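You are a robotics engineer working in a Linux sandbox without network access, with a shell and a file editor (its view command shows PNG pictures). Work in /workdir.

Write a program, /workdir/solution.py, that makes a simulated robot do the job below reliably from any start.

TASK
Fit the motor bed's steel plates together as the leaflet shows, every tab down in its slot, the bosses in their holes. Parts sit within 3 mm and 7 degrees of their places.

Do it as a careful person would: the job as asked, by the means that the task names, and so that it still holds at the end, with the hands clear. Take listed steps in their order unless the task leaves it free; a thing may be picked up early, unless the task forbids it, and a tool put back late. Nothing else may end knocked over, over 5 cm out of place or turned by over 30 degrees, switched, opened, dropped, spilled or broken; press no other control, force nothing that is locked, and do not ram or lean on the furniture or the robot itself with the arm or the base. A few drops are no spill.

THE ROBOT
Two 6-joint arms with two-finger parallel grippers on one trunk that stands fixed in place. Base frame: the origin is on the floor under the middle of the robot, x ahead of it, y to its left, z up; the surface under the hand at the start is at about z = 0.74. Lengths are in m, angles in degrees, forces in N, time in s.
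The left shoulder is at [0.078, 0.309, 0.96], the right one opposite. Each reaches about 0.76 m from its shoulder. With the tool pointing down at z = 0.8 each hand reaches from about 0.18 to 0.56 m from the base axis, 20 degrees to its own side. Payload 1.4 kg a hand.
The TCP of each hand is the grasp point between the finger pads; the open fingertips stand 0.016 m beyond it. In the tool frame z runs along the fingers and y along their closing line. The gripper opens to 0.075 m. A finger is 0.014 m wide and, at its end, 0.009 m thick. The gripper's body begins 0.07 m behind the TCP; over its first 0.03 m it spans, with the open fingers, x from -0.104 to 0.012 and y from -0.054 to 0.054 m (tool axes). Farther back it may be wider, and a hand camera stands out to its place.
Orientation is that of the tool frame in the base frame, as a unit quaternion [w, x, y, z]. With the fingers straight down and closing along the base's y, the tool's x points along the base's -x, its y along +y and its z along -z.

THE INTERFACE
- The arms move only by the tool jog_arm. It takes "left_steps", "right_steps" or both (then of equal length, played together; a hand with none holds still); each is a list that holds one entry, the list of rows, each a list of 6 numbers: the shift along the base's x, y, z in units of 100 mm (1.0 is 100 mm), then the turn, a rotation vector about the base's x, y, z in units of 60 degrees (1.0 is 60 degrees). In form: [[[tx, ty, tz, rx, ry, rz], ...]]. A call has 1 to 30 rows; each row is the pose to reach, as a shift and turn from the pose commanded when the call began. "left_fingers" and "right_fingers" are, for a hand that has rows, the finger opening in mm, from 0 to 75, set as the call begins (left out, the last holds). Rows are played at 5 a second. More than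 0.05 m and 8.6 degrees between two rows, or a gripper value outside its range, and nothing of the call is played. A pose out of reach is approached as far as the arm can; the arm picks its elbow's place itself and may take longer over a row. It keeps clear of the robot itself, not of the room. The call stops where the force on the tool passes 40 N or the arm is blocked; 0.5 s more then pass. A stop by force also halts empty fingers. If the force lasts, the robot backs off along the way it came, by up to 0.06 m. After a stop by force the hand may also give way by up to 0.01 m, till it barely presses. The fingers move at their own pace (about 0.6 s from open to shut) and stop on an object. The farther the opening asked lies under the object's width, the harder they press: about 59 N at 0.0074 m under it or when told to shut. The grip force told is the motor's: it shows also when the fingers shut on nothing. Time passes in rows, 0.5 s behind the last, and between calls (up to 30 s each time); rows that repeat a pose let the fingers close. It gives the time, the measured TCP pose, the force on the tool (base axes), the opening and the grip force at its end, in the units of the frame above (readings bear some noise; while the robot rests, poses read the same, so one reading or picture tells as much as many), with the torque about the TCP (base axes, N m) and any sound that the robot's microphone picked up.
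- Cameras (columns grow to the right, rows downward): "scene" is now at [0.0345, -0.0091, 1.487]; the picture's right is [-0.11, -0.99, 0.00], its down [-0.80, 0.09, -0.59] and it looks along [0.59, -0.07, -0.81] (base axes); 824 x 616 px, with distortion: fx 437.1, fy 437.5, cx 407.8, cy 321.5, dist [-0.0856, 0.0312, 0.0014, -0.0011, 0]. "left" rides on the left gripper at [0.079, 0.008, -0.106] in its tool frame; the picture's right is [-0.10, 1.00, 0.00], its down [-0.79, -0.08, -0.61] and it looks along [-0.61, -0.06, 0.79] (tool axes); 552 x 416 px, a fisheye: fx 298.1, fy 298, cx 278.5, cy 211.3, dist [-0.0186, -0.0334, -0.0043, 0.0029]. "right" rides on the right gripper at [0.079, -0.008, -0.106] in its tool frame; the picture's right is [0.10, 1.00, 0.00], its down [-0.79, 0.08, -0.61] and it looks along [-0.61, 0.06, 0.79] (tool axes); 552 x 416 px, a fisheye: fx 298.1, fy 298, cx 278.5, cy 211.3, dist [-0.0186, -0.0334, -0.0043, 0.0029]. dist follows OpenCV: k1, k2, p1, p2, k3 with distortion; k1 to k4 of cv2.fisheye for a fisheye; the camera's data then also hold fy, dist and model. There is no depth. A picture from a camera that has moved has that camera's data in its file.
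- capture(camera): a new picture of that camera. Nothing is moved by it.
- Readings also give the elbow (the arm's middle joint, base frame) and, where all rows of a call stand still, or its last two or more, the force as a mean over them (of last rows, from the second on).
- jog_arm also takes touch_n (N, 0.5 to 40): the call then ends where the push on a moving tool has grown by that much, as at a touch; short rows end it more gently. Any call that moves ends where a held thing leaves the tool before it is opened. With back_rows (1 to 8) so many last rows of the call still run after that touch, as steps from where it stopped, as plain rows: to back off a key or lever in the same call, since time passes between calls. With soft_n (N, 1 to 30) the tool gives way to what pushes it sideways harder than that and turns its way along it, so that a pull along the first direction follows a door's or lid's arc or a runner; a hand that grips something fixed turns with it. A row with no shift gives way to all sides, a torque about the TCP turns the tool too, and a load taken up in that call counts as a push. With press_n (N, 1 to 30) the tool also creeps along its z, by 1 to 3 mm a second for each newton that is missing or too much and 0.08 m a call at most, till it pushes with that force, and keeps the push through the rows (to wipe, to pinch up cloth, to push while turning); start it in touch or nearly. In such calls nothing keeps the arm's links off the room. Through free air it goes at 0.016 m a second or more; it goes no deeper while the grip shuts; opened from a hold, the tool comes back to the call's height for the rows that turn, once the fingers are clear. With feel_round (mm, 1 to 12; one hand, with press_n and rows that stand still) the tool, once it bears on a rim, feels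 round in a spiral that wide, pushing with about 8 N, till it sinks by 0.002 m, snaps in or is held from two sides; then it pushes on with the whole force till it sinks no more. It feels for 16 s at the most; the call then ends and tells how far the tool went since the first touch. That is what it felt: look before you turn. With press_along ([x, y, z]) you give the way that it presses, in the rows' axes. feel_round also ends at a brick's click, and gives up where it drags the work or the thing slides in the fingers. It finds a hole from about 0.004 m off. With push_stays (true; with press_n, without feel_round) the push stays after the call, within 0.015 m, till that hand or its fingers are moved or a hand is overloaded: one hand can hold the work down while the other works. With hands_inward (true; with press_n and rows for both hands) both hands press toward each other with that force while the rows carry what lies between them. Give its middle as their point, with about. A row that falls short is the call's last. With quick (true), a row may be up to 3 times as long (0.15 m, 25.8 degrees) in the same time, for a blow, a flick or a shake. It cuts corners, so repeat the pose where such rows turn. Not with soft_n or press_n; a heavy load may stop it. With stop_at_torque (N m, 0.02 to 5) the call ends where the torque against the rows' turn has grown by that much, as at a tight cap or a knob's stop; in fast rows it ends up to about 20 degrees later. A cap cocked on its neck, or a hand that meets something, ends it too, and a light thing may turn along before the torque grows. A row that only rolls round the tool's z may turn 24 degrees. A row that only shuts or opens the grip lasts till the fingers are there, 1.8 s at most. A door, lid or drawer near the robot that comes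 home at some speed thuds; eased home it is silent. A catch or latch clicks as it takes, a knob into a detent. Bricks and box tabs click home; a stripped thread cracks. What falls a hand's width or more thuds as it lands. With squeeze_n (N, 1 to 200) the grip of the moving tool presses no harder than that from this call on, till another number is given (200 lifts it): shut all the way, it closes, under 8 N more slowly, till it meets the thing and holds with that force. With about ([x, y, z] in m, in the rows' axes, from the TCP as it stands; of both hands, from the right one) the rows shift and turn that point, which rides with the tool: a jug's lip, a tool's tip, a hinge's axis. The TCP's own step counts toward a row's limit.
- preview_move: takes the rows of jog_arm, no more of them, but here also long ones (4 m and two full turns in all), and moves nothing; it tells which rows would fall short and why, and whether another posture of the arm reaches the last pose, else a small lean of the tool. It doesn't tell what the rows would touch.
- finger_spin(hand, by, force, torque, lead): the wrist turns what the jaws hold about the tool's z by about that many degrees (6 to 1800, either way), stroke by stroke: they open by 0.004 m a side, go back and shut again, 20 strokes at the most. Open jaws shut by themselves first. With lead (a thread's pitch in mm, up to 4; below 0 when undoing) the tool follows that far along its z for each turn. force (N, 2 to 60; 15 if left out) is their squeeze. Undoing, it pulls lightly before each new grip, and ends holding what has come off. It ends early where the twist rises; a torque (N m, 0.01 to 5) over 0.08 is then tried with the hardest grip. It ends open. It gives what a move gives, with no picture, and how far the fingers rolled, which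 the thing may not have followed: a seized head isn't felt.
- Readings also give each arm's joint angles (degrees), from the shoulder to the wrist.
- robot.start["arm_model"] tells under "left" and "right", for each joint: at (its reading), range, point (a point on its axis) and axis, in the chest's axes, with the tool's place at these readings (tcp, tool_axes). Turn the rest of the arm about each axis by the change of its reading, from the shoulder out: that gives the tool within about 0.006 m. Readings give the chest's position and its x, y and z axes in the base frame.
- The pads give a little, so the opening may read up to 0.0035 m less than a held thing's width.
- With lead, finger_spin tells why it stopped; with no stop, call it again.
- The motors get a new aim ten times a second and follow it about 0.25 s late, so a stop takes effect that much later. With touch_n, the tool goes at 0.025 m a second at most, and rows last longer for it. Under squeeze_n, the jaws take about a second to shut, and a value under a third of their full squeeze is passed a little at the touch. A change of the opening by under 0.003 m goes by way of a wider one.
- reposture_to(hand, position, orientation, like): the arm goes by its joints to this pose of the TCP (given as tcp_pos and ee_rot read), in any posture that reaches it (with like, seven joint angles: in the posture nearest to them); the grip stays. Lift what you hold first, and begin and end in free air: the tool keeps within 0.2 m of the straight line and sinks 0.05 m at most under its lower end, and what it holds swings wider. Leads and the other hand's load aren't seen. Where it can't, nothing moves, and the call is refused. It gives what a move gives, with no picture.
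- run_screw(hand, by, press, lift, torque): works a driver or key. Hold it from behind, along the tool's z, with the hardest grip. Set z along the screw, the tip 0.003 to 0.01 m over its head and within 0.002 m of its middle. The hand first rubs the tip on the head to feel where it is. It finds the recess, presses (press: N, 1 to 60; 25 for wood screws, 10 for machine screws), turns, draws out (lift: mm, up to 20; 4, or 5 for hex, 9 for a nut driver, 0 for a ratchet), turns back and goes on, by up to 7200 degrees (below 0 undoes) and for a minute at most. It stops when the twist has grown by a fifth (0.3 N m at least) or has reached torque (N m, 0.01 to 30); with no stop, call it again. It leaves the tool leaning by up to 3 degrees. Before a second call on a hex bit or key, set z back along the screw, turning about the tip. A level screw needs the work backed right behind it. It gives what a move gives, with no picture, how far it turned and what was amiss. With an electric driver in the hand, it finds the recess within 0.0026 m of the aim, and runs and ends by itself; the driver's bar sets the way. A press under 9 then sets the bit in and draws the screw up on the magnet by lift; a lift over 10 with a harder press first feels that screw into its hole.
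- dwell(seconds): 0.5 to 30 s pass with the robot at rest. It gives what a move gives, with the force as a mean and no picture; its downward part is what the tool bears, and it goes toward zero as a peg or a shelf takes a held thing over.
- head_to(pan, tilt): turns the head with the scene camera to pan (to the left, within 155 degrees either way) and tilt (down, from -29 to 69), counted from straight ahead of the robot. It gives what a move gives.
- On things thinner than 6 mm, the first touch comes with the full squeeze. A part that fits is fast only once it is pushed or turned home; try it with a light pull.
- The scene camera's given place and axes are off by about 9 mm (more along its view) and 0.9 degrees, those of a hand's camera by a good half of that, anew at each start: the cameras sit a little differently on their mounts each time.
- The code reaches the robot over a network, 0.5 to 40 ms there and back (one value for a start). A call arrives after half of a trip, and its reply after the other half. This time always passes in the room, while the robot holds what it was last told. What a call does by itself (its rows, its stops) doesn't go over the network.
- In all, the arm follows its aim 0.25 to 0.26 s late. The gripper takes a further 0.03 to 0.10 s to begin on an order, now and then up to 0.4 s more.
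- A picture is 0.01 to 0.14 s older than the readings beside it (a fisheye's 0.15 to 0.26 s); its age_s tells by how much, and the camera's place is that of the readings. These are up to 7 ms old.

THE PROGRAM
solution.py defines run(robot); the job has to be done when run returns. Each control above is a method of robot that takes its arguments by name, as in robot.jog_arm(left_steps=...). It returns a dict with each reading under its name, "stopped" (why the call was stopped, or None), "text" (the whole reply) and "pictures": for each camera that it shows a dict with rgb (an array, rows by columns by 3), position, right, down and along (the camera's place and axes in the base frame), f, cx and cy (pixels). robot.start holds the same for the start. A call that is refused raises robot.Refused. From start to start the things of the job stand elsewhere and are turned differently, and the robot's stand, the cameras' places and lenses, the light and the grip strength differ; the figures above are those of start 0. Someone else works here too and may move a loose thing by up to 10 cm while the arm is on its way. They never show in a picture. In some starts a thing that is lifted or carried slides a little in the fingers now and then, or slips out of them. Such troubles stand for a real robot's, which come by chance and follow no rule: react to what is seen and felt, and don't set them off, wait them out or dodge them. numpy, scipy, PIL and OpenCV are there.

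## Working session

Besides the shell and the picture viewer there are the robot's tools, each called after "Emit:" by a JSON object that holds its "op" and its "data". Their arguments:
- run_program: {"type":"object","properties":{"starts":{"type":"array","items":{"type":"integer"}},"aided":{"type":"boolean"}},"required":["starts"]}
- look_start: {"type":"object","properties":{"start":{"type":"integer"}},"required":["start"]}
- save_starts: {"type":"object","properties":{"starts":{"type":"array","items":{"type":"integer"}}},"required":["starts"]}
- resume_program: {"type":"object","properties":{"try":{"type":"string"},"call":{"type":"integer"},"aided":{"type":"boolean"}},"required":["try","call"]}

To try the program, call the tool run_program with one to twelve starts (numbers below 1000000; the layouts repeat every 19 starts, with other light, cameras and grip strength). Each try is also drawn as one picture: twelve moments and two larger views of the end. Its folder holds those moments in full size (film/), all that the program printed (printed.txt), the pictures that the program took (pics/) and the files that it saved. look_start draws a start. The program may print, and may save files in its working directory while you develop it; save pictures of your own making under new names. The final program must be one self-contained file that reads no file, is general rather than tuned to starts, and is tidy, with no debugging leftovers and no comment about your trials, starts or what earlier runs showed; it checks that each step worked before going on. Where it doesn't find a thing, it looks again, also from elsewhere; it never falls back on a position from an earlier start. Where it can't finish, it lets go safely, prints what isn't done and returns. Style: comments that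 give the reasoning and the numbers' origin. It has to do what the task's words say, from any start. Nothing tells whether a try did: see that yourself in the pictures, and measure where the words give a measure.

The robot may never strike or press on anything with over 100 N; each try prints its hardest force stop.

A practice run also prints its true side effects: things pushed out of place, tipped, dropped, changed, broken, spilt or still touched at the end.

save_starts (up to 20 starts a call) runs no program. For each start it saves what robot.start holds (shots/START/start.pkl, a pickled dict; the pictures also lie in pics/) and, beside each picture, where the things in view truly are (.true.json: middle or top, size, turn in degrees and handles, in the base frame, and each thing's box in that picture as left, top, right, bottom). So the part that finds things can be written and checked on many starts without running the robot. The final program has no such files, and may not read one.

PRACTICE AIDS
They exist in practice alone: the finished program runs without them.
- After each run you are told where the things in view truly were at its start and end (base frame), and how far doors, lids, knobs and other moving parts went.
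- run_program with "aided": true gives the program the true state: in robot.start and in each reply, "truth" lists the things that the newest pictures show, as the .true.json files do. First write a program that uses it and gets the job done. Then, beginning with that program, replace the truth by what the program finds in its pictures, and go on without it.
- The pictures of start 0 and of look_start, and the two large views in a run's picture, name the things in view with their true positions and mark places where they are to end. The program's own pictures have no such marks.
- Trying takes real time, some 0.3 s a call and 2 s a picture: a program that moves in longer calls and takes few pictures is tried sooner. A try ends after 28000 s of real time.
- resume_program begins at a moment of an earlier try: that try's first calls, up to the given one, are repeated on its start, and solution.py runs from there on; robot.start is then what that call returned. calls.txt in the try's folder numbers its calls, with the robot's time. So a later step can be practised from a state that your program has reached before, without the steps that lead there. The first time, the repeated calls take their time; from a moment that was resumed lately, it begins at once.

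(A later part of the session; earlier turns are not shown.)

View /workdir/runs/029_start100/film.png

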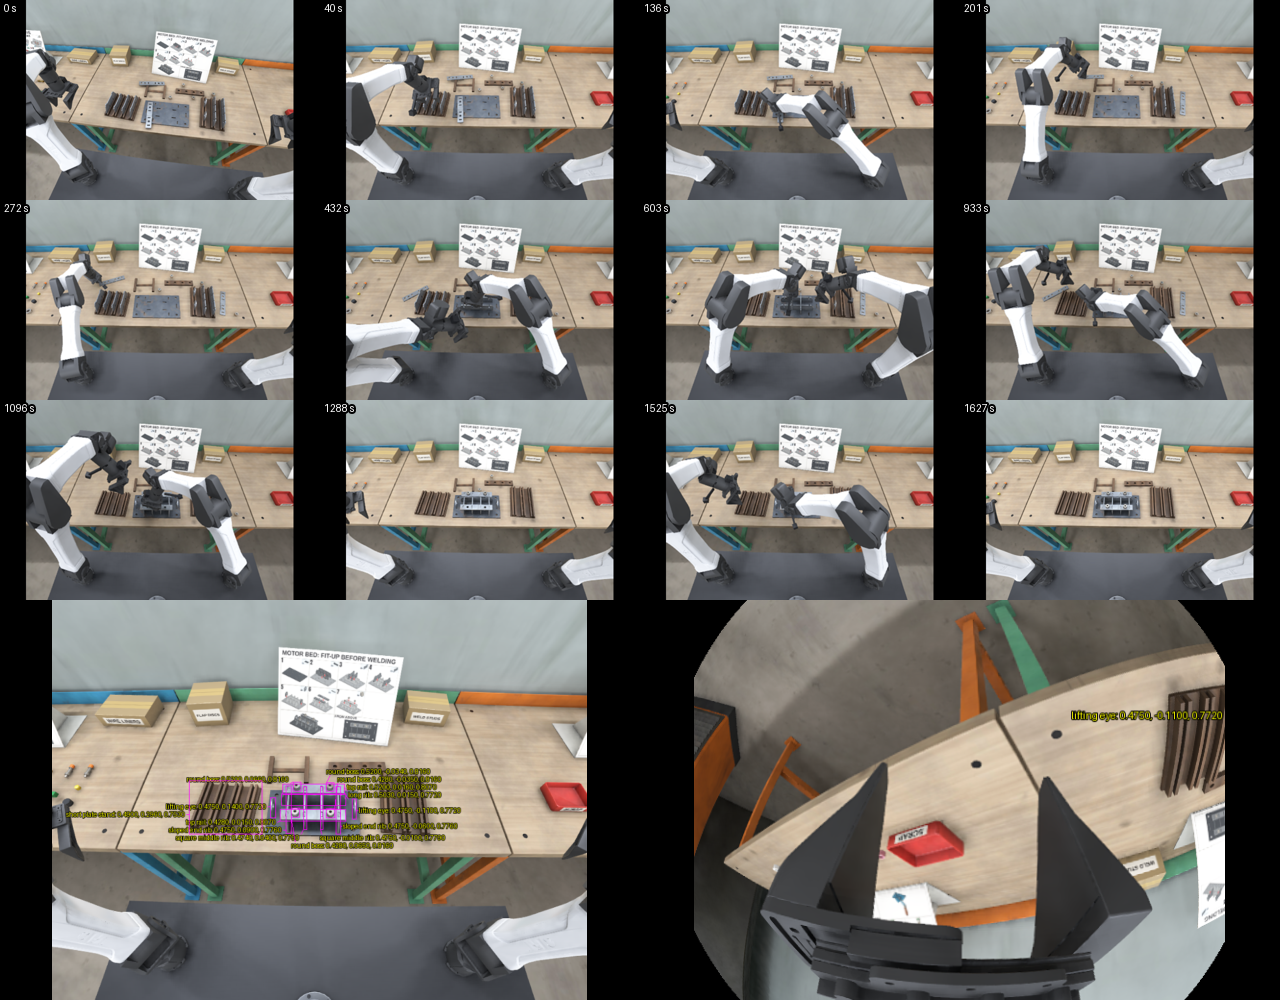

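```bash
cd /workdir && cat src/a_math.py src/b_shapes.py
```

```text
import copy
import functools
import itertools

import cv2
import numpy as np

MM = 0.001
DEG = np.pi / 180
TABLE = 0.74                      # height of the bench top, from the task
HANDS = ("left", "right")
EX, EY, EZ = np.eye(3)


# --------------------------------------------------------------------------------------
# Poses are 4x4 matrices; a small change of pose is six numbers (shift, rotation vector).
# --------------------------------------------------------------------------------------

def rotation(vector):
    return cv2.Rodrigues(np.asarray(vector, float))[0]


def rotation_vector(matrix):
    skew = np.array([matrix[2, 1] - matrix[1, 2], matrix[0, 2] - matrix[2, 0], matrix[1, 0] - matrix[0, 1]]) / 2
    sine, cosine = np.linalg.norm(skew), (np.trace(matrix) - 1) / 2
    if cosine < -0.99:            # near a half turn the skew part says nothing
        return cv2.Rodrigues(np.ascontiguousarray(matrix))[0].ravel()
    return skew * (np.arctan2(sine, cosine) / sine if sine > 1e-12 else 1.0)


def pose(position=(0, 0, 0), axes=None):
    out = np.eye(4)
    out[:3, 3] = position
    if axes is not None:
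        out[:3, :3] = axes
    return out


def shift(x=0.0, y=0.0, z=0.0):
    return pose((x, y, z))


def turn(axis, degrees):
    return pose(axes=rotation(np.asarray(axis) * degrees * DEG))


def inverse(t):
    return pose(-t[:3, :3].T @ t[:3, 3], t[:3, :3].T)


def from_six(six):
    return pose(six[:3], rotation(six[3:]))


def to_six(t):
    return np.r_[t[:3, 3], rotation_vector(t[:3, :3])]


def difference(a, b):
    """Shift and turn, in the axes both are given in, that lead from pose b to pose a."""
    return np.r_[a[:3, 3] - b[:3, 3], rotation_vector(a[:3, :3] @ b[:3, :3].T)]


def moved(t, six):
    """The opposite of difference: pose t shifted, and turned about its own origin."""
    return pose(t[:3, 3] + six[:3], rotation(six[3:]) @ t[:3, :3])


def about(point, change):
    """The motion that applies `change` with `point` as its origin."""
    return pose(point) @ change @ pose(-np.asarray(point))


def apply(t, points):
    return points @ t[:3, :3].T + t[:3, 3]


def unit(v):
    return v / np.maximum(np.linalg.norm(v, axis=-1, keepdims=True), 1e-12)


def cross(a, b):
    """np.cross without its overhead."""
    return np.stack([a[..., 1] * b[..., 2] - a[..., 2] * b[..., 1],
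                     a[..., 2] * b[..., 0] - a[..., 0] * b[..., 2],
                     a[..., 0] * b[..., 1] - a[..., 1] * b[..., 0]], -1)


def angle_between(a, b):
    """In degrees."""
    return np.arccos(np.clip(np.dot(unit(a), unit(b)), -1, 1)) / DEG


def orthonormal(axes):
    u, _, vt = np.linalg.svd(axes)
    return u @ vt


def from_quaternion(q):
    w, v = q[0], np.asarray(q[1:], float)
    return rotation(unit(v) * 2 * np.arctan2(np.linalg.norm(v), w))


def to_quaternion(axes):
    v = rotation_vector(axes)
    half = np.linalg.norm(v) / 2
    return [float(np.cos(half)), *(float(c) for c in unit(v) * np.sin(half))]


def heading(v):
    return np.arctan2(v[1], v[0]) / DEG


def spreads(shift_mm, turn_deg):
    """Six standard deviations from one or three of each kind; 0 means that it cannot move that way."""
    return np.r_[np.broadcast_to(shift_mm, 3) * MM, np.broadcast_to(turn_deg, 3) * DEG]


# --------------------------------------------------------------------------------------
# Shapes. Everything on the bench is made of prisms: an outline with holes, drawn out.
# --------------------------------------------------------------------------------------

class Prism:
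    """Outline and holes in mm, drawn out from low to high along z or (for plates on edge) along y."""
    CELL = 0.5 * MM
    RIM = 0.06                    # distances to the outline are tabled this far around it

    def __init__(self, outline, low, high, holes=(), along="z"):
        self.axes = np.eye(3) if along == "z" else np.array([EX, EZ, -EY])
        self.low, self.high = low * MM, high * MM
        self.loops = [self._wound(outline, 1)] + [self._wound(hole, -1) for hole in holes]
        self.box = np.array([[*self.loops[0].min(0), self.low], [*self.loops[0].max(0), self.high]])
        self.corner = self.box[0, :2] - self.RIM
        size = np.ceil((self.box[1, :2] + self.RIM - self.corner) / self.CELL).astype(int)
        solid = np.zeros(size[::-1], np.uint8)
        cv2.fillPoly(solid, [np.round((loop - self.corner) / self.CELL * 16).astype(np.int32) for loop in self.loops],
                     1, shift=4)
        self.volume = solid.sum() * self.CELL ** 2 * (self.high - self.low)
        outside, inside = (cv2.distanceTransform(mask, cv2.DIST_L2, cv2.DIST_MASK_PRECISE) for mask in (1 - solid, solid))
        self.table = ((outside - np.maximum(inside - 1, 0)) * self.CELL).astype(np.float16)

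    @staticmethod
    def _wound(loop, sense):
        """Wound so that the material lies to the left."""
        loop = np.array(loop, float) * MM
        area = np.sum(loop[:, 0] * np.roll(loop[:, 1], -1) - loop[:, 1] * np.roll(loop[:, 0], -1))
        return loop if area * sense > 0 else loop[::-1]

    def _outline_distance(self, flat):
        cell = np.rint((flat - self.corner) / self.CELL).astype(int)
        return self.table[np.clip(cell[..., 1], 0, self.table.shape[0] - 1),
                          np.clip(cell[..., 0], 0, self.table.shape[1] - 1)].astype(float)

    def distance(self, points):
        """From the surface, negative inside; never told as more than about RIM sideways."""
        local = points @ self.axes.T
        side = self._outline_distance(local[..., :2])
        face = np.maximum(self.low - local[..., 2], local[..., 2] - self.high)
        return np.minimum(np.maximum(side, face), 0) + np.hypot(np.maximum(side, 0), np.maximum(face, 0))

    def hides(self, eye, points):
        """Which of the lines from the eye to the points pass through the prism."""
        eye, rays = self.axes @ eye, (points - eye) @ self.axes.T
        rays[np.abs(rays) < 1e-9] = 1e-9
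        near, far = (self.box[0] + 0.1 * MM - eye) / rays, (self.box[1] - 0.1 * MM - eye) / rays
        enter = np.maximum(np.minimum(near, far).max(1), 0)
        leave = np.minimum(np.maximum(near, far).min(1), 1)
        hidden = enter < leave
        if hidden.any():
            along = enter[hidden, None] + (leave - enter)[hidden, None] * np.linspace(0.02, 0.98, 9)
            inside = self._outline_distance(eye[:2] + along[..., None] * rays[hidden, None, :2]) < -0.2 * MM
            hidden[hidden] = inside.any(1)
        return hidden

    def edges(self):
        """Each edge as its two ends, the normals of its two faces, and whether it is a sharp one."""
        out = []
        for loop in self.loops:
            ahead = unit(np.roll(loop, -1, 0) - loop)
            outward = np.c_[ahead[:, 1], -ahead[:, 0], np.zeros(len(loop))]
            for i, (a, b) in enumerate(zip(loop, np.roll(loop, -1, 0))):
                out.append(([*a, self.high], [*b, self.high], EZ, outward[i], True))
                out.append(([*a, self.low], [*b, self.low], -EZ, outward[i], True))
                out.append(([*a, self.low], [*a, self.high], outward[i - 1], outward[i],
                            outward[i - 1] @ outward[i] < np.cos(25 * DEG)))
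        return [(*(np.array(v) @ self.axes for v in edge[:4]), edge[4]) for edge in out]


class Shape:
    """Prisms (or bare lines, in mm), with points strewn along their edges for the cameras to look for."""

    def __init__(self, name, prisms, spacing=1.0 * MM, lines=()):
        self.name, self.prisms, self.spacing = name, prisms, spacing
        edges = [edge for prism in prisms for edge in prism.edges()]
        edges += [(a * MM, b * MM, EX, -EX, True) for line in lines for a, b in zip(line, line[1:])]
        rows = []
        for number, (a, b, first, second, sharp) in enumerate(edges):
            length = np.linalg.norm(b - a)
            count = max(1, round(length / spacing))
            for t in (np.arange(count) + 0.5) / count:
                rows.append([*(a + t * (b - a)), *((b - a) / length), *first, *second, sharp, number])
        rows = np.array(rows)
        # Where two prisms meet, an edge may lie buried in the other one.
        rows = rows[self.distance(rows[:, :3] + 0.6 * MM * (rows[:, 6:9] + rows[:, 9:12])) > 0]
        self.points, self.tangents, self.first, self.second = (rows[:, i:i + 3] for i in (0, 3, 6, 9))
        self.sharp, self.edge = rows[:, 12] > 0, rows[:, 13].astype(int)
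        # Golden-ratio ranks: the points under any rank are spread evenly, so far things can be thinned out.
        order = np.lexsort((np.arange(len(rows)), np.round(self.first @ [1, 2, 3], 3) * self.sharp))
        self.rank = np.empty(len(rows))
        self.rank[order] = np.arange(len(rows)) * 0.6180339887 % 1
        self.probes = self.points[self.rank < spacing / (4 * MM)]   # enough to feel for collisions
        core = (self.points - 2.4 * MM * (self.first + self.second))[self.sharp & (self.rank < spacing / (2 * MM))]
        self.core = core[self.distance(core) < -1.8 * MM]           # well inside it
        self.box = np.array([self.points.min(0), self.points.max(0)])
        self.middle = self.box.mean(0)
        self.mass = 7850 * sum(prism.volume for prism in prisms)    # if it is of steel
        self.radius = np.linalg.norm(self.points - self.middle, axis=1).max()

    def distance(self, points):
        return np.min([np.ones(len(points))] + [prism.distance(points) for prism in self.prisms], 0)

    def hides(self, eye, points):
        return np.any([np.zeros(len(points), bool)] + [prism.hides(eye, points) for prism in self.prisms], 0)


def rectangle(x, y, length, width):
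    return [(x + a * length / 2, y + b * width / 2) for a, b in ((-1, -1), (1, -1), (1, 1), (-1, 1))]


def circle(x, y, diameter, corners=24):
    angles = np.arange(corners) * 2 * np.pi / corners
    return np.c_[x + diameter / 2 * np.cos(angles), y + diameter / 2 * np.sin(angles)]


def both_ways(*values):
    return [sign * value for value in values for sign in (-1, 1)]


def plate(name, half, holes=()):
    """A 5 mm plate on edge, from the half of its outline at x > 0; z = 0 is its shoulder on the sole plate."""
    outline = list(half) + [(-x, z) for x, z in half[::-1]]
    return Shape(name, [Prism(outline, -2.5, 2.5, holes, along="y")])


def tab(x, width, root, tip):
    """Outline of a tab, from smaller to larger x."""
    cut = tip - np.sign(tip - root)
    return [(x - width / 2, root), (x - width / 2, cut), (x - width / 2 + 1, tip),
            (x + width / 2 - 1, tip), (x + width / 2, cut), (x + width / 2, root)]


def notch(x, mouth, bottom):
    """Outline of a 6 mm notch with 2 mm lead-ins, from smaller to larger x."""
    lead = mouth + 2 * np.sign(bottom - mouth)
    return [(x - 5, mouth), (x - 3, lead), (x - 3, bottom), (x + 3, bottom), (x + 3, lead), (x + 5, mouth)]


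def stand(name, length, width, grooves):
    """A board with a pair of battens for each groove."""
    battens = [Prism(rectangle(0, y + side, length - 4, 8), 8, 26) for y in grooves for side in (-8, 8)]
    return Shape(name, [Prism(rectangle(0, 0, length, width), 0, 8)] + battens, 1.5 * MM)


# All sizes in mm, measured on close pictures of the parts.
SOLE = Shape("sole plate", [Prism(
    rectangle(0, 0, 164, 290), -8, 0,
    [rectangle(x, y, 5.8, 24.8) for x in both_ways(28) for y in both_ways(50)]
    + [rectangle(x, y, 18.8, 5.8) for x in both_ways(58) for y in both_ways(75)]
    + [rectangle(0, y, 30.8, 5.8) for y in both_ways(125)]
    + [circle(x, y, 13) for x in both_ways(62) for y in both_ways(122)])])
LONG_RIB = plate("long rib", tab(50, 24, 0, -7.4) + [(100, 0), (100, 31), (87, 56)]
                 + notch(75, 56, 27.7)[::-1] + notch(25, 56, 27.7)[::-1])
MIDDLE_RIB = plate("square middle rib", notch(28, 0, 28.3) + [(62, 0), (62, 56)] + tab(46, 16, 56, 62.5)[::-1])
END_RIB = plate("sloped end rib", notch(28, 0, 28.3) + tab(58, 18, 0, -7.4) + [(78, 0), (78, 10), (60, 56)]
                + tab(46, 16, 56, 62.5)[::-1])
EYE = plate("lifting eye", [(15, -7.4), (15, 0), (24, 0)]
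            + [(24 * np.cos(a * DEG), 32 + 24 * np.sin(a * DEG)) for a in range(0, 90, 12)], [circle(0, 33, 22.6)])
RAIL = Shape("top rail", [Prism(
    rectangle(0, 0, 186, 34), -3.5, 3.5,
    [rectangle(x, 0, 6.4, 17.2) for x in both_ways(25, 75)] + [circle(x, 0, 12.8) for x in both_ways(50)])])
BOSS = Shape("round boss", [Prism(circle(0, 0, 21.6, 32), -8, 8, [circle(0, 0, 8, 16)]),
                            Prism(circle(0, 0, 12), -13.3, -8), Prism(circle(0, 0, 9.6), -14.5, -13.3)], 0.8 * MM)
LONG_STAND = stand("long plate stand", 224, 150, (-55, 0, 55))
SHORT_STAND = stand("short plate stand", 174, 196, both_ways(26, 78))
REST = Shape("rail rest", [Prism(rectangle(0, y, 118, 16), 0, 14) for y in both_ways(63)]
             + [Prism(rectangle(0, 0, 16, 110), 0, 5)], 1.5 * MM)
BLOCK = Shape("boss block", [Prism(rectangle(0, 0, 40, 200), 0, 12, [circle(0, y, 13.6) for y in both_ways(26, 78)])])
LEAFLET = Shape("leaflet", [Prism(rectangle(147, 0, 294, 424), -2, 0)], 3 * MM)
# The robot's deck and mast, with the 12 mm that it wants its arms to stay off them.
DECK = Shape("robot's deck", [Prism(rectangle(112, 0, 100, 900), 820, 894), Prism(circle(0, 0, 130, 12), 894, 1400)], 6 * MM)
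PLATES = (LONG_RIB, MIDDLE_RIB, END_RIB, EYE)
PARTS = (*PLATES, RAIL, BOSS)


class Thing:
    """A shape at a place."""

    def __init__(self, shape, place):
        self.shape, self.pose = shape, place
        self.home = None          # of a part that is fitted: its pose by the leaflet
        self.tried = []           # the ways in which it has been taken up
        self.moves = 0            # how often it has been moved only to lie better
        self.balks = 0            # troubles with it since it was last taken up or put down
        self.penned = False       # whether the work has to come apart again to get at it
        self.likely = []          # where it would come to rest if it slipped from the fingers

    @property
    def middle(self):
        return apply(self.pose, self.shape.middle)

    @property
    def probes(self):
        return apply(self.pose, self.shape.probes)

    def nearest(self, points, limit):
        """Distance to the nearest of the points, negative if one is inside, `limit` at most."""
        local = (points - self.pose[:3, 3]) @ self.pose[:3, :3]
        local = local[np.all((local > self.shape.box[0] - limit) & (local < self.shape.box[1] + limit), 1)]
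        return min(limit, self.shape.distance(local).min()) if len(local) else limit

    def overlaps(self, others):
        """Whether it lies some millimetres deep in one of the others."""
        return any(a.nearest(apply(b.pose, b.shape.core), MM) < -0.5 * MM for other in others for a, b in ((self, other), (other, self))
                   if np.linalg.norm(a.middle - b.middle) < a.shape.radius + b.shape.radius)


BODY = Thing(DECK, np.eye(4))


class Obstacles:
    """The bench top, the things on it, a wall at the back that stands for the leaflet and the boxes, and the robot."""
    FAR = 40 * MM                 # any larger clearance is told as this
    SHYNESS = 32 * MM             # the robot refuses to bring its arms nearer to each other than about this

    def __init__(self, things, wall=np.inf, floor=TABLE, arm=()):
        self.things, self.wall, self.floor = [BODY, *things, *arm], wall, floor
        self.pads = np.r_[np.zeros(1 + len(things)), np.full(len(arm), self.SHYNESS)]
        self.probes = [thing.probes for thing in self.things]
        self.low, self.high = (np.array([end(p, 0) for p in self.probes]).reshape(-1, 3) + sign * (self.pads[:, None] + 3 * MM)
                               for end, sign in ((np.min, -1), (np.max, 1)))

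    @staticmethod
    def _cells(points):
        """Numbers of the 2 mm squares that cover 1 by 2 m of the room."""
        cells = (points[..., :2] / (2 * MM) + [0, 500]).astype(int)
        return np.clip(cells[..., 0] * 1000 + cells[..., 1], 0, 499999)

    def _relief(self):
        heights = np.full(500000, self.floor, np.float32)
        for thing, pad in zip(self.things, self.pads):
            if thing is not BODY and not pad:
                core = apply(thing.pose, thing.shape.core)
                np.maximum.at(heights, self._cells(core), core[:, 2].astype(np.float32))
        return heights

    def bury(self, points):
        """A quick test for many sets of points at once: whether one of a set lies in or under a thing."""
        return np.any(points[..., 2] < self._relief[self._cells(points)], -1)

    def clearance(self, movers, least=FAR):
        for mover in movers:
            probes = mover.probes
            low, high = probes.min(0), probes.max(0)
            least = min(least, low[2] - self.floor, self.wall - high[0])
            for i in np.flatnonzero(np.all((self.low < high + least) & (self.high > low - least), 1)):
                pad = self.pads[i] * (mover.shape not in PARTS)
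                limit = max(least, 0) + pad
                least = min(least, self.things[i].nearest(probes, limit) - pad, mover.nearest(self.probes[i], limit) - pad)
        return least
```

```bash
cd /workdir && cat src/c_vision.py
```

```text
# --------------------------------------------------------------------------------------
# Seeing: a shape's edges are drawn into a picture and slid onto the edges found there.
# --------------------------------------------------------------------------------------

def gradients(image):
    """The squares and the product of the slopes to the right and downward, as means over the colours."""
    gx, gy = (cv2.Sobel(image, cv2.CV_32F, *d, ksize=3, scale=1 / 8) for d in ((1, 0), (0, 1)))
    return [cv2.transform(a * b, np.full((1, 3), 1 / 3)) for a, b in ((gx, gx), (gx, gy), (gy, gy))]


class View:
    """A picture, its lens, and where the camera is believed to be."""

    def __init__(self, picture):
        self.rgb = np.asarray(picture["rgb"])
        self.focal = np.array([picture["f"], picture.get("fy", picture["f"])])
        self.centre = np.array([picture["cx"], picture["cy"]])
        self.dist = np.array(picture.get("dist", np.zeros(5)))
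        self.fisheye = picture.get("model") == "fisheye"
        self.told = pose(picture["position"], orthonormal(np.c_[picture["right"], picture["down"], picture["along"]]))
        self.pose = self.told.copy()
        self.size = np.array(self.rgb.shape[1::-1])
        self.image = cv2.GaussianBlur(self.rgb.astype(np.float32), (0, 0), 0.6)
        self.image *= 130 / np.clip(np.median(self.image), 60, 200)   # so that contrasts compare between cameras
        self.usable = np.zeros(self.rgb.shape[:2], np.uint8)
        self.usable[3:-3, 3:-3] = 1
        if self.fisheye:          # the lens's circle ends about 280 px from the middle
            rows, columns = np.indices(self.usable.shape)
            self.usable[np.hypot(columns - self.centre[0], rows - self.centre[1]) > 0.92 * self.focal[0]] = 0
        self.picture = picture
        self.anchored = False     # whether the sole plate in the picture has confirmed the pose
        self.blockers = []        # parts of the robot that stood in the way
        self.contrasts = {}

    @property
    def eye(self):
        return self.pose[:3, 3]

    def project(self, points):
        return self.project_local((points - self.eye) @ self.pose[:3, :3])

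    def project_local(self, local):
        k = self.dist
        if self.fisheye:
            radius = np.maximum(np.hypot(local[..., 0], local[..., 1]), 1e-9)
            angle = np.arctan2(radius, local[..., 2])
            a2 = np.minimum(angle * angle, 1.5)
            flat = local[..., :2] * (angle * (1 + a2 * (k[0] + a2 * (k[1] + a2 * (k[2] + a2 * k[3])))) / radius)[..., None]
        else:
            depth = np.maximum(local[..., 2], 1e-3)
            x, y = local[..., 0] / depth, local[..., 1] / depth
            r2 = np.minimum(x * x + y * y, 3)
            scale = 1 + r2 * (k[0] + r2 * (k[1] + r2 * k[4]))
            flat = np.stack([x * scale + 2 * k[2] * x * y + k[3] * (r2 + 2 * x * x),
                             y * scale + 2 * k[3] * x * y + k[2] * (r2 + 2 * y * y)], -1)
        return flat * self.focal + self.centre

    def rays(self, pixels):
        """Directions, in the room's axes, in which these pixels look."""
        pixels = np.asarray(pixels, float)
        flat = (pixels - self.centre) / self.focal
        for _ in range(12):
            radius = np.maximum(np.linalg.norm(flat, axis=-1, keepdims=True), 1e-9)
            local = (np.concatenate([flat / radius * np.sin(radius), np.cos(radius)], -1) if self.fisheye
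                     else np.concatenate([flat, np.ones_like(radius)], -1))
            flat = flat + (pixels - self.project_local(local)) / self.focal
        return unit(local) @ self.pose[:3, :3].T

    def on_level(self, pixels, height):
        rays = self.rays(pixels)
        return self.eye + rays * ((height - self.eye[2]) / np.minimum(rays[..., 2:], -1e-3))

    def shows(self, pixels):
        at = np.clip(np.rint(pixels).astype(int), 0, self.size - 1)
        return self.usable[at[..., 1], at[..., 0]] > 0

    def blank(self, outline, margin):
        """Leave out what lies behind this outline (points in the camera's frame), and `margin` px around it."""
        corners = [np.rint(self.project_local(outline)).astype(np.int32)]
        cv2.fillPoly(self.usable, corners, 0)
        cv2.polylines(self.usable, corners, True, 0, 2 * margin + 1)

    def contrast(self, slack):
        """For eight directions, how clearly an edge runs that way within `slack` px of each pixel (up to 120)."""
        if slack not in self.contrasts:
            xx, xy, yy = gradients(self.image)
            maps = []
            for a in np.arange(8) * np.pi / 8:
                c, s = np.float32(np.cos(a)), np.float32(np.sin(a))
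                across = c * c * xx + 2 * c * s * xy + s * s * yy
                sharp = np.maximum(across - 2 * (xx + yy - across), 0)
                sharp /= sharp + np.float32(36)
                # In clutter everything matches a little, so take off what is usual in the neighbourhood.
                sharp = cv2.GaussianBlur(sharp, (0, 0), slack) - 0.7 * cv2.blur(sharp, (int(8 * slack) + 5,) * 2)
                maps.append(np.rint(120 * sharp * self.usable).astype(np.int8))
            self.contrasts[slack] = np.array(maps)
        return self.contrasts[slack]


class Edges:
    """The edge points of some things that one view should show, about `gap` pixels apart."""

    def __init__(self, view, things, others=(), gap=3.0):
        self.view = view
        parts = []
        for number, thing in enumerate(things):
            shape, eye = thing.shape, apply(inverse(thing.pose), view.eye)
            sight = eye - shape.points
            reach = np.linalg.norm(sight, axis=1)
            sight /= reach[:, None]
            facing = np.c_[np.sum(sight * shape.first, 1), np.sum(sight * shape.second, 1)]
            first, second = (facing > 0).T
            end_on = np.sqrt(np.maximum(1 - np.sum(sight * shape.tangents, 1) ** 2, 0))
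            # The far edge of a face seen at under 7 degrees would be taken for its near edge.
            keep = np.where(shape.sharp, facing.max(1) > 0.12, first != second) & (end_on > 0.25)
            keep &= shape.rank < shape.spacing * end_on * view.focal[0] / reach / gap
            index = np.flatnonzero(keep)
            index = index[view.shows(view.project(apply(thing.pose, shape.points[index])))]
            lifted = shape.points[index] + 0.2 * MM * (shape.first[index] + shape.second[index]) + 0.5 * MM * sight[index]
            parts.append(np.c_[apply(thing.pose, shape.points[index]), shape.tangents[index] @ thing.pose[:3, :3].T,
                               apply(thing.pose, lifted), np.full(len(index), number), index,
                               (first != second)[index], shape.edge[index] + 10000 * number])
        rows = np.vstack(parts)
        for thing in {id(t): t for t in (*things, *others, *view.blockers)}.values():
            rays, middle = rows[:, 6:9] - view.eye, thing.middle - view.eye
            close = np.flatnonzero(np.linalg.norm(cross(unit(rays), middle), axis=1) < thing.shape.radius)
            if len(close):
                back = inverse(thing.pose)
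                rows = np.delete(rows, close[thing.shape.hides(apply(back, view.eye), apply(back, rows[close, 6:9]))], 0)
        self.points, self.tangents = rows[:, :3], rows[:, 3:6]
        self.owner, self.index, self.edge = (rows[:, i].astype(int) for i in (9, 10, 12))
        self.outline = rows[:, 11] > 0

    def __len__(self):
        return len(self.points)

    def draw(self, motion):
        """Pixels and their normals after the things have made this motion."""
        points = apply(motion, self.points)
        pixels = self.view.project(points)
        along = unit(self.view.project(points + 1e-4 * self.tangents @ motion[:3, :3].T) - pixels)
        return points, pixels, np.c_[-along[:, 1], along[:, 0]]

    def look(self, pixels, normals, reach):
        """The colour steps along each normal: where they are (px) and how clear (0 to 1)."""
        steps = np.arange(-reach - 1.5, reach + 1.6, 0.5)
        along = np.c_[normals[:, 1], -normals[:, 0]]
        profile = 0
        for side in (-1.3, 0, 1.3):
            grid = ((pixels + side * along)[:, None] + steps[:, None] * normals[:, None]).astype(np.float32)
            profile = profile + cv2.remap(self.view.image, grid, None, cv2.INTER_LINEAR, borderMode=cv2.BORDER_REPLICATE) / 3
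        slope = np.sqrt(np.mean((profile[:, 2:] - profile[:, :-2]) ** 2, 2))
        before, here, after = slope[:, :-2], slope[:, 1:-1], slope[:, 2:]
        peak = (here > before) & (here >= after)
        where = steps[2:-2] + 0.25 * (before - after) / np.minimum(before - 2 * here + after, -1e-6) * peak
        return where, peak * here ** 2 / (here ** 2 + 3.5 ** 2) * (0.5 + 0.5 * here / (slope.max(1, keepdims=True) + 1e-6))


def unexplained(view, things):
    """The view without the pixels on which the edges of these things lie."""
    drawn = np.zeros_like(view.usable)
    pixels = np.rint(view.project(Edges(view, things, gap=1.5).points)).astype(int)
    drawn[pixels[:, 1], pixels[:, 0]] = 1
    for thing in things:
        if thing.shape is LEAFLET:    # its drawings look like parts
            ahead = thing.probes[(thing.probes - view.eye) @ view.pose[:3, 2] > 0.05]
            if len(ahead):
                cv2.fillConvexPoly(drawn, cv2.convexHull(np.rint(view.project(ahead)).astype(np.int32)), 1)
    view = copy.copy(view)
    view.usable, view.contrasts = view.usable * (cv2.dilate(drawn, np.ones((5, 5))) == 0), {}
    return view


class Fit:
    """Result of fitting: the motion that the things have to make, how well they then match, how sure it is."""

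    def __init__(self, motion, six, matched, covariance, sets):
        self.motion, self.six, self.covariance, self.sets = motion, six, covariance, sets
        self.each = matched
        self.count = len(matched)
        self.support = float(matched.mean()) if len(matched) else 0.0
        self.evidence = float(matched.sum())


def fit(views, things, frame, spread, others=(), reach=(4, 2.5, 1.5, 1.0), start=None, gap=3.0):
    """Move the things as one body onto the edges in the views.

    The motion is a shift and turn in `frame`, expected to be within `spread`. Each round looks a shorter
    way (`reach`, px) for an edge, and takes all edges in reach by their clearness and nearness.
    """
    back, free = inverse(frame), spread > 0
    six = np.zeros(6) if start is None else np.array(start, float)
    covariance, sets, matched = np.diag(spread ** 2), [], np.zeros(0)
    for number, width in enumerate(reach):
        if number in (0, 2):      # what is hidden changes as the things move
            base = frame @ from_six(six) @ back
            placed = [Thing(t.shape, base @ t.pose) for t in things]
            rest = [t for t in others if t not in things]
            sets = [s for s in (Edges(view, placed, rest, gap) for view in views) if len(s)]
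            base = inverse(base)
        if not sets:
            break
        found = []
        for edges in sets:
            here = frame @ from_six(six)
            points, pixels, normals = edges.draw(here @ back @ base)
            arms = points - here[:3, 3]
            pull = np.stack([np.sum((edges.view.project(points + 1e-5 * axis) - pixels) * normals, 1) / 1e-5
                             for axis in np.eye(3)], 1)
            found.append((np.c_[pull @ frame[:3, :3], cross(arms, pull) @ frame[:3, :3]],
                          *edges.look(pixels, normals, np.ceil(2 * width))))
        slopes, where, clear = (np.vstack(column) for column in zip(*found))
        step = np.zeros(6)
        for _ in range(4):
            miss = where - (slopes @ step)[:, None]
            weights = clear * np.exp(-0.5 * (miss / (0.6 * width)) ** 2)
            total = weights.sum(1)
            aim = (weights * where).sum(1) / (total + 1e-9)
            # Neighbouring points err alike, so each counts as if it were good to 1.2 px at best.
            trust = total / (total + 0.15) * np.minimum(clear.max(1) + 0.2, 1) / max(1.2, 0.8 * width) ** 2
            matrix = (slopes.T * trust @ slopes)[np.ix_(free, free)] + np.diag(spread[free] ** -2.0)
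            step[free] = np.linalg.solve(matrix, (slopes.T @ (trust * aim))[free] - six[free] / spread[free] ** 2)
        covariance[np.ix_(free, free)] = np.linalg.inv(matrix)
        matched = (clear * np.exp(-0.5 * ((where - (slopes @ step)[:, None]) / 0.8) ** 2)).max(1)
        six = np.r_[six[:3] + step[:3], rotation_vector(rotation(step[3:]) @ rotation(six[3:]))]
    return Fit(frame @ from_six(six) @ back, six, matched, covariance, sets)


def grid(step, *half_widths):
    """All offsets on a grid, with one column for each half width."""
    axes = [np.arange(-round(h / step), round(h / step) + 1) * step for h in half_widths]
    return np.stack(np.meshgrid(*axes, indexing="ij"), -1).reshape(-1, len(axes))


def scan(sets, motions, offsets, slack, keep=3, apart=8 * MM, most=160):
    """Try every motion with every offset on sets of Edges; the best few, with scores, no two nearer than `apart`."""
    sets = [edges for edges in sets if len(edges)]
    hits = []
    for motion in motions if sets else ():
        score = np.zeros(len(offsets), np.float32)
        for edges in sets:
            view, stride = edges.view, 1 + len(edges) // most
            points, _, normals = (column[::stride] for column in edges.draw(motion))
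            direction = np.rint(np.arctan2(normals[:, 1], normals[:, 0]) / (np.pi / 8)).astype(int) % 8
            local = ((points - view.eye) @ view.pose[:3, :3]).astype(np.float32)
            local = local + (offsets @ view.pose[:3, :3]).astype(np.float32)[:, None]
            at = np.clip(np.rint(view.project_local(local)).astype(int), 0, view.size - 1)
            score += view.contrast(slack)[direction, at[..., 1], at[..., 0]].sum(1) * stride
        for _ in range(keep):
            best = score.argmax()
            hits.append((float(score[best]), pose(offsets[best]) @ motion))
            score[np.linalg.norm(offsets - offsets[best], axis=1) < apart] = -np.inf
    kept = []
    for score, motion in sorted(hits, key=lambda hit: -hit[0]):
        probe = sets[0].points[::1 + len(sets[0]) // 12]
        if all(np.linalg.norm(apply(motion, probe) - apply(other, probe), axis=1).max() > apart for _, other in kept):
            kept.append((score, motion))
            if len(kept) == keep:
                break
    return kept


def best_fit(views, things, frame, spread, others, hits, **options):
    """The best of the fits that start from each of a scan's hits."""
    fits = [fit(views, things, frame, spread, others, start=to_six(inverse(frame) @ motion @ frame), **options)
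            for _, motion in hits or [(0, np.eye(4))]]
    return max(fits, key=lambda result: result.evidence)


class EdgeMap:
    """The edges of several views, drawn onto level planes over a region of the bench (its two corners).

    A level edge falls on the same cells from every view only in the plane at its true height, so it adds up there.
    """
    CELL, STEP = 1.5 * MM, 4 * MM
    FULL = 120                    # a perfectly clear edge; whole numbers add up fastest

    def __init__(self, views, region, explained=()):
        """The edges of the `explained` things are left out."""
        self.corner = np.array(region[0], float)
        self.size = 8 * np.ceil((region[1] - self.corner) / self.CELL / 8).astype(int)
        self.views, self.levels = views, {}
        self.masks = [(unexplained(view, explained) if explained else view).usable for view in views]

    def _draw(self, number):
        """For each cell, the edge's clearness times the cosine and sine of twice its direction, and the clearness."""
        cells = np.indices(self.size // 8).transpose(1, 2, 0) * 8 + 3.5
        points = np.dstack([self.corner + cells * self.CELL, np.full(cells.shape[:2], TABLE + number * self.STEP)])
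        total = np.zeros((4, *self.size), np.float32)
        for view, mask in zip(self.views, self.masks):
            sight = points - view.eye
            pixels = view.project(points)
            pixels[unit(sight) @ view.pose[:3, 2] < 0.3] = -1000
            rows, columns = np.nonzero(view.shows(pixels))
            if len(rows):
                box = np.s_[rows.min():rows.max() + 1, columns.min():columns.max() + 1]
                # Pixels to a cell, along the foreshortened way: coarse views count less.
                detail = np.minimum(view.focal[0] * self.CELL * np.abs(sight[..., 2]) / np.sum(sight ** 2, 2), 1)
                pixels, weight = (cv2.resize(a[box].astype(np.float32), None, fx=8, fy=8) for a in (pixels, detail))
                mask_here = cv2.remap(mask, pixels, None, cv2.INTER_NEAREST)
                weight *= cv2.erode(cv2.copyMakeBorder(mask_here[4:-4, 4:-4], 4, 4, 4, 4, cv2.BORDER_CONSTANT), np.ones((3, 3)))
                yy, xy, xx = gradients(cv2.remap(view.image, pixels, None, cv2.INTER_LINEAR))
                scale = weight / (xx + yy + 36)
                for plane, part in zip(total, ((yy - xx) * scale, -2 * xy * scale, (xx + yy) * scale, weight)):
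                    plane[8 * box[0].start:8 * box[0].stop, 8 * box[1].start:8 * box[1].stop] += part
        return [cv2.GaussianBlur(part / (total[3] + 0.3), (0, 0), 0.8) for part in total[:3]]

    def _level(self, number):
        """How well each cell agrees with an edge at 0, 22.5, 45 and 67.5 degrees; across these, the sign turns."""
        if number not in self.levels:
            cosine, sine, _ = self._draw(number)
            self.levels[number] = [np.rint(self.FULL * (cosine * np.cos(a) + sine * np.sin(a))).astype(np.int16)
                                   for a in np.arange(4) * np.pi / 4]
        return self.levels[number]

    def match(self, points, tangents):
        """The summed clearness of edges at these points, for each shift of them by whole cells."""
        score = np.zeros(self.size, np.int16)
        ways = np.rint(np.arctan2(tangents[:, 1], tangents[:, 0]) / (np.pi / 8)).astype(int) % 8
        cells = np.rint((points - TABLE * EZ) / [self.CELL, self.CELL, self.STEP]).astype(int)
        rows, columns = self.size.tolist()
        for (x, y, number), way in zip(cells.tolist(), ways.tolist()):
            if abs(x) < rows and abs(y) < columns:
                part = score[max(-x, 0):rows - max(x, 0), max(-y, 0):columns - max(y, 0)]
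                plane = self._level(number)[way % 4][max(x, 0):rows + min(x, 0), max(y, 0):columns + min(y, 0)]
                (np.add if way < 4 else np.subtract)(part, plane, out=part)
        return score

    def find(self, points, tangents, poses, apart=(12 * MM,) * 4):
        """Where these edges, in one of the poses about the origin, match best: (score, pose) pairs."""
        best, which = np.zeros(self.size, np.int16), np.zeros(self.size, np.int16)
        for number, start in enumerate(poses):
            score = self.match(apply(start, points), tangents @ start[:3, :3].T)
            which[score > best] = number
            np.maximum(best, score, out=best)
        return [(score / self.FULL / len(points), shift(*spot) @ poses[which[cell]])
                for score, spot, cell in self._peaks(best, apart)]

    def spots(self, keep, *heights):
        """Where edges of many directions crowd together at these heights, as on any small thing however it lies."""
        levels = [[cv2.GaussianBlur(plane, (0, 0), 5) for plane in self._draw(height / self.STEP)] for height in heights]
        score = np.max([total - np.hypot(cosine, sine) for cosine, sine, total in levels], 0)
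        return [spot for _, spot, _ in self._peaks(score, [22 * MM] * keep)]

    def _peaks(self, score, apart):
        """The best cells; each keeps the later ones off by its entry in `apart`."""
        for radius in apart:
            cell = np.unravel_index(score.argmax(), score.shape)
            yield float(score[cell]), self.corner + np.array(cell) * self.CELL, cell
            cv2.circle(score, (int(cell[1]), int(cell[0])), round(radius / self.CELL), -1, -1)


def top_edges(things, most):
    """Points and tangents on the edges that show from above and run more or less level."""
    rows = []
    for thing in things:
        shape, up = thing.shape, thing.pose[2, :3]
        first, second = shape.first @ up > 0.05, shape.second @ up > 0.05
        shown = np.where(shape.sharp, first | second, first != second) & (np.abs(shape.tangents @ up) < 0.75)
        shown &= ~shape.hides(shape.middle + up, shape.points + 0.3 * MM * (shape.first + shape.second + up))
        rows.append(np.c_[apply(thing.pose, shape.points), shape.tangents @ thing.pose[:3, :3].T,
                          shape.rank / shape.spacing][shown])
    rows = np.vstack(rows)
    rows = rows[np.argsort(rows[:, 6])[:most]]
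    return rows[:, :3], rows[:, 3:6]


def all_turns(shape, step):
    """Axes, `step` degrees apart, for every way that a flat part can be turned. Turned over, it looks the same."""
    flat = np.eye(3) if shape is RAIL else rotation(EX * 90 * DEG)
    turns = [rotation(np.array([np.cos(way), np.sin(way), 0]) * tilt * DEG) @ rotation(EZ * spin * DEG) @ flat
             for tilt in np.linspace(0, 90, round(90 / step) + 1)
             for way in np.linspace(0, 2 * np.pi, max(1, round(360 / step * np.sin(tilt * DEG))), endpoint=False)
             for spin in np.arange(0, 180 if shape is RAIL else 360, step)]
    return np.array([axes for axes in turns if abs(axes[2, 0]) * shape.box[1, 0] < 65 * MM])    # nothing props it higher


class EdgeVolume:
    """How well the views agree that an edge runs through each cell over a region of the bench, for 13 directions.

    It serves to find a part that has fallen and may lean any way, so it is best given views of the unexplained edges.
    """
    CELL, LAYERS = 3 * MM, 40
    WAYS = unit(np.array(list(itertools.product((1, 0, -1), repeat=3))[:13], np.float32))

    def __init__(self, views, region):
        self.corner = np.r_[region[0], TABLE]
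        self.size = np.r_[2 * np.ceil((region[1] - region[0]) / self.CELL / 2).astype(int), self.LAYERS]
        floor = self.corner + self.CELL * np.dstack([*np.indices(self.size[:2]), np.zeros(self.size[:2])])
        edges = []
        for view in views:
            xx, xy, yy = gradients(view.image)
            blur = max(0.7, view.focal[0] * 2 * MM / np.linalg.norm(view.on_level(view.centre, TABLE) - view.eye))
            edges.append(cv2.GaussianBlur(np.dstack([yy - xx, -2 * xy]) * (view.usable / (xx + yy + 36))[..., None], (0, 0), blur))
        self.fine = np.zeros((len(self.WAYS), self.LAYERS, *self.size[:2]), np.int8)
        scale = 110 / np.sqrt(max(len(views), 5))         # whole numbers add up fastest
        for layer in range(self.LAYERS):
            total = sum(self._agreement(view, found, floor + EZ * layer * self.CELL) for view, found in zip(views, edges))
            self.fine[:, layer] = np.clip(np.rint(total * scale), -127, 127).transpose(2, 0, 1)

    def _agreement(self, view, edges, points):
        """Clearness times the cosine of twice the angle between each way, as the view sees it, and the edge there."""
        sight = unit((points - view.eye) @ view.pose[:3, :3]).astype(np.float32)
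        pixels = np.where(sight[..., 2:] > 0.3, view.project_local(sight), -9).astype(np.float32)
        cosine, sine = cv2.remap(edges, pixels, None, cv2.INTER_LINEAR).transpose(2, 0, 1)[..., None]
        ways = self.WAYS @ view.pose[:3, :3].astype(np.float32)
        depth = (sight @ ways.T + ways[:, 2]) / np.maximum(1 + sight[..., 2:], 0.1)
        right, down = ways[:, 0] - sight[..., :1] * depth, ways[:, 1] - sight[..., 1:2] * depth
        return cosine * (right * right - down * down) + sine * 2 * right * down

    def _ways(self, tangents):
        return np.abs(tangents @ self.WAYS.T).argmax(-1)

    def _sweep(self, shape, points, tangents):
        """For each turn of the shape its best spot, in cells of twice the size, with its lowest point up to 66 mm high."""
        rows, columns = self.size[:2] // 2
        pooled = self.fine.reshape(len(self.WAYS), -1, 2, rows, 2, columns, 2).sum((2, 4, 6), dtype=np.int16) // 4
        # Laid out in one row, a shift of all the spots at once is a slice.
        layers = np.pad(pooled, ((0, 0), (1, 40), (0, 0), (0, 0))).reshape(len(self.WAYS), -1)
        strides, count, hits = np.array([columns, 1, rows * columns]), 12 * rows * columns, []
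        for axes in all_turns(shape, np.clip(0.8 / shape.radius, 8, 15)):
            turned = points @ axes.T
            lift = EZ * (MM - turned[:, 2].min())
            score = np.zeros(count, np.int16)
            starts = (np.rint((turned + lift) / (2 * self.CELL)).astype(int) + [0, 0, 1]) @ strides
            for way, start in zip(self._ways(tangents @ axes.T).tolist(), np.maximum(starts, 0).tolist()):
                score += layers[way, start:start + count]
            z, x, y = np.unravel_index(score.argmax(), (12, rows, columns))
            hits.append((score.max(), pose(self.corner + lift + self.CELL * (2 * np.array([x, y, z]) + [0.5, 0.5, 0]), axes)))
        return np.array([place for _, place in sorted(hits, key=lambda hit: -hit[0])])

    def _score(self, places, points, tangents):
        axes = places[..., :3, :3].swapaxes(-1, -2)
        cells = np.rint((points @ axes + places[..., None, :3, 3] - self.corner) / self.CELL).astype(int)
        inside = np.all((cells >= 0) & (cells < self.size), -1)
        x, y, z = np.moveaxis(cells * inside[..., None], -1, 0)
        return np.mean(self.fine[self._ways(tangents @ axes[:, :1]), z, x, y] * inside, -1)

    def find(self, shape, keep):
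        """The poses in which the outline of a flat part matches best."""
        thickness = np.argmin(shape.box[1] - shape.box[0])
        outline = shape.sharp & (np.abs(shape.tangents[:, thickness]) < 0.5)
        # A long edge of anything would do for the long sides, so the short ones are given as many points.
        long = np.abs(shape.tangents[:, 0]) > 0.8
        groups = [np.flatnonzero(outline & group) for group in (long, ~long)]
        chosen = np.transpose([group[np.argsort(shape.rank[group])[:64]] for group in groups]).ravel()
        points, tangents = shape.points[chosen] - shape.middle, shape.tangents[chosen]
        places = self._sweep(shape, points[:64], tangents[:64])[:300]
        for size in np.repeat([5, 3, 2, 1], 5) * MM:      # climb: each takes the best of twelve steps, or stays
            steps = np.vstack([np.zeros(6), np.eye(6), -np.eye(6)]) * np.repeat([size, 1.5 * size / shape.radius], 3)
            tried = places[:, None] @ np.array([from_six(step) for step in steps])
            scores = self._score(tried, points, tangents)
            places = tried[np.arange(len(places)), scores.argmax(1)]
        kept = []
        for place in places[np.argsort(-scores.max(1))] @ pose(-shape.middle):
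            if len(kept) < keep and all(np.abs(shape.distance(apply(inverse(other) @ place, shape.probes))).max() > 6 * MM for other in kept):
                kept.append(place)
        return kept
```

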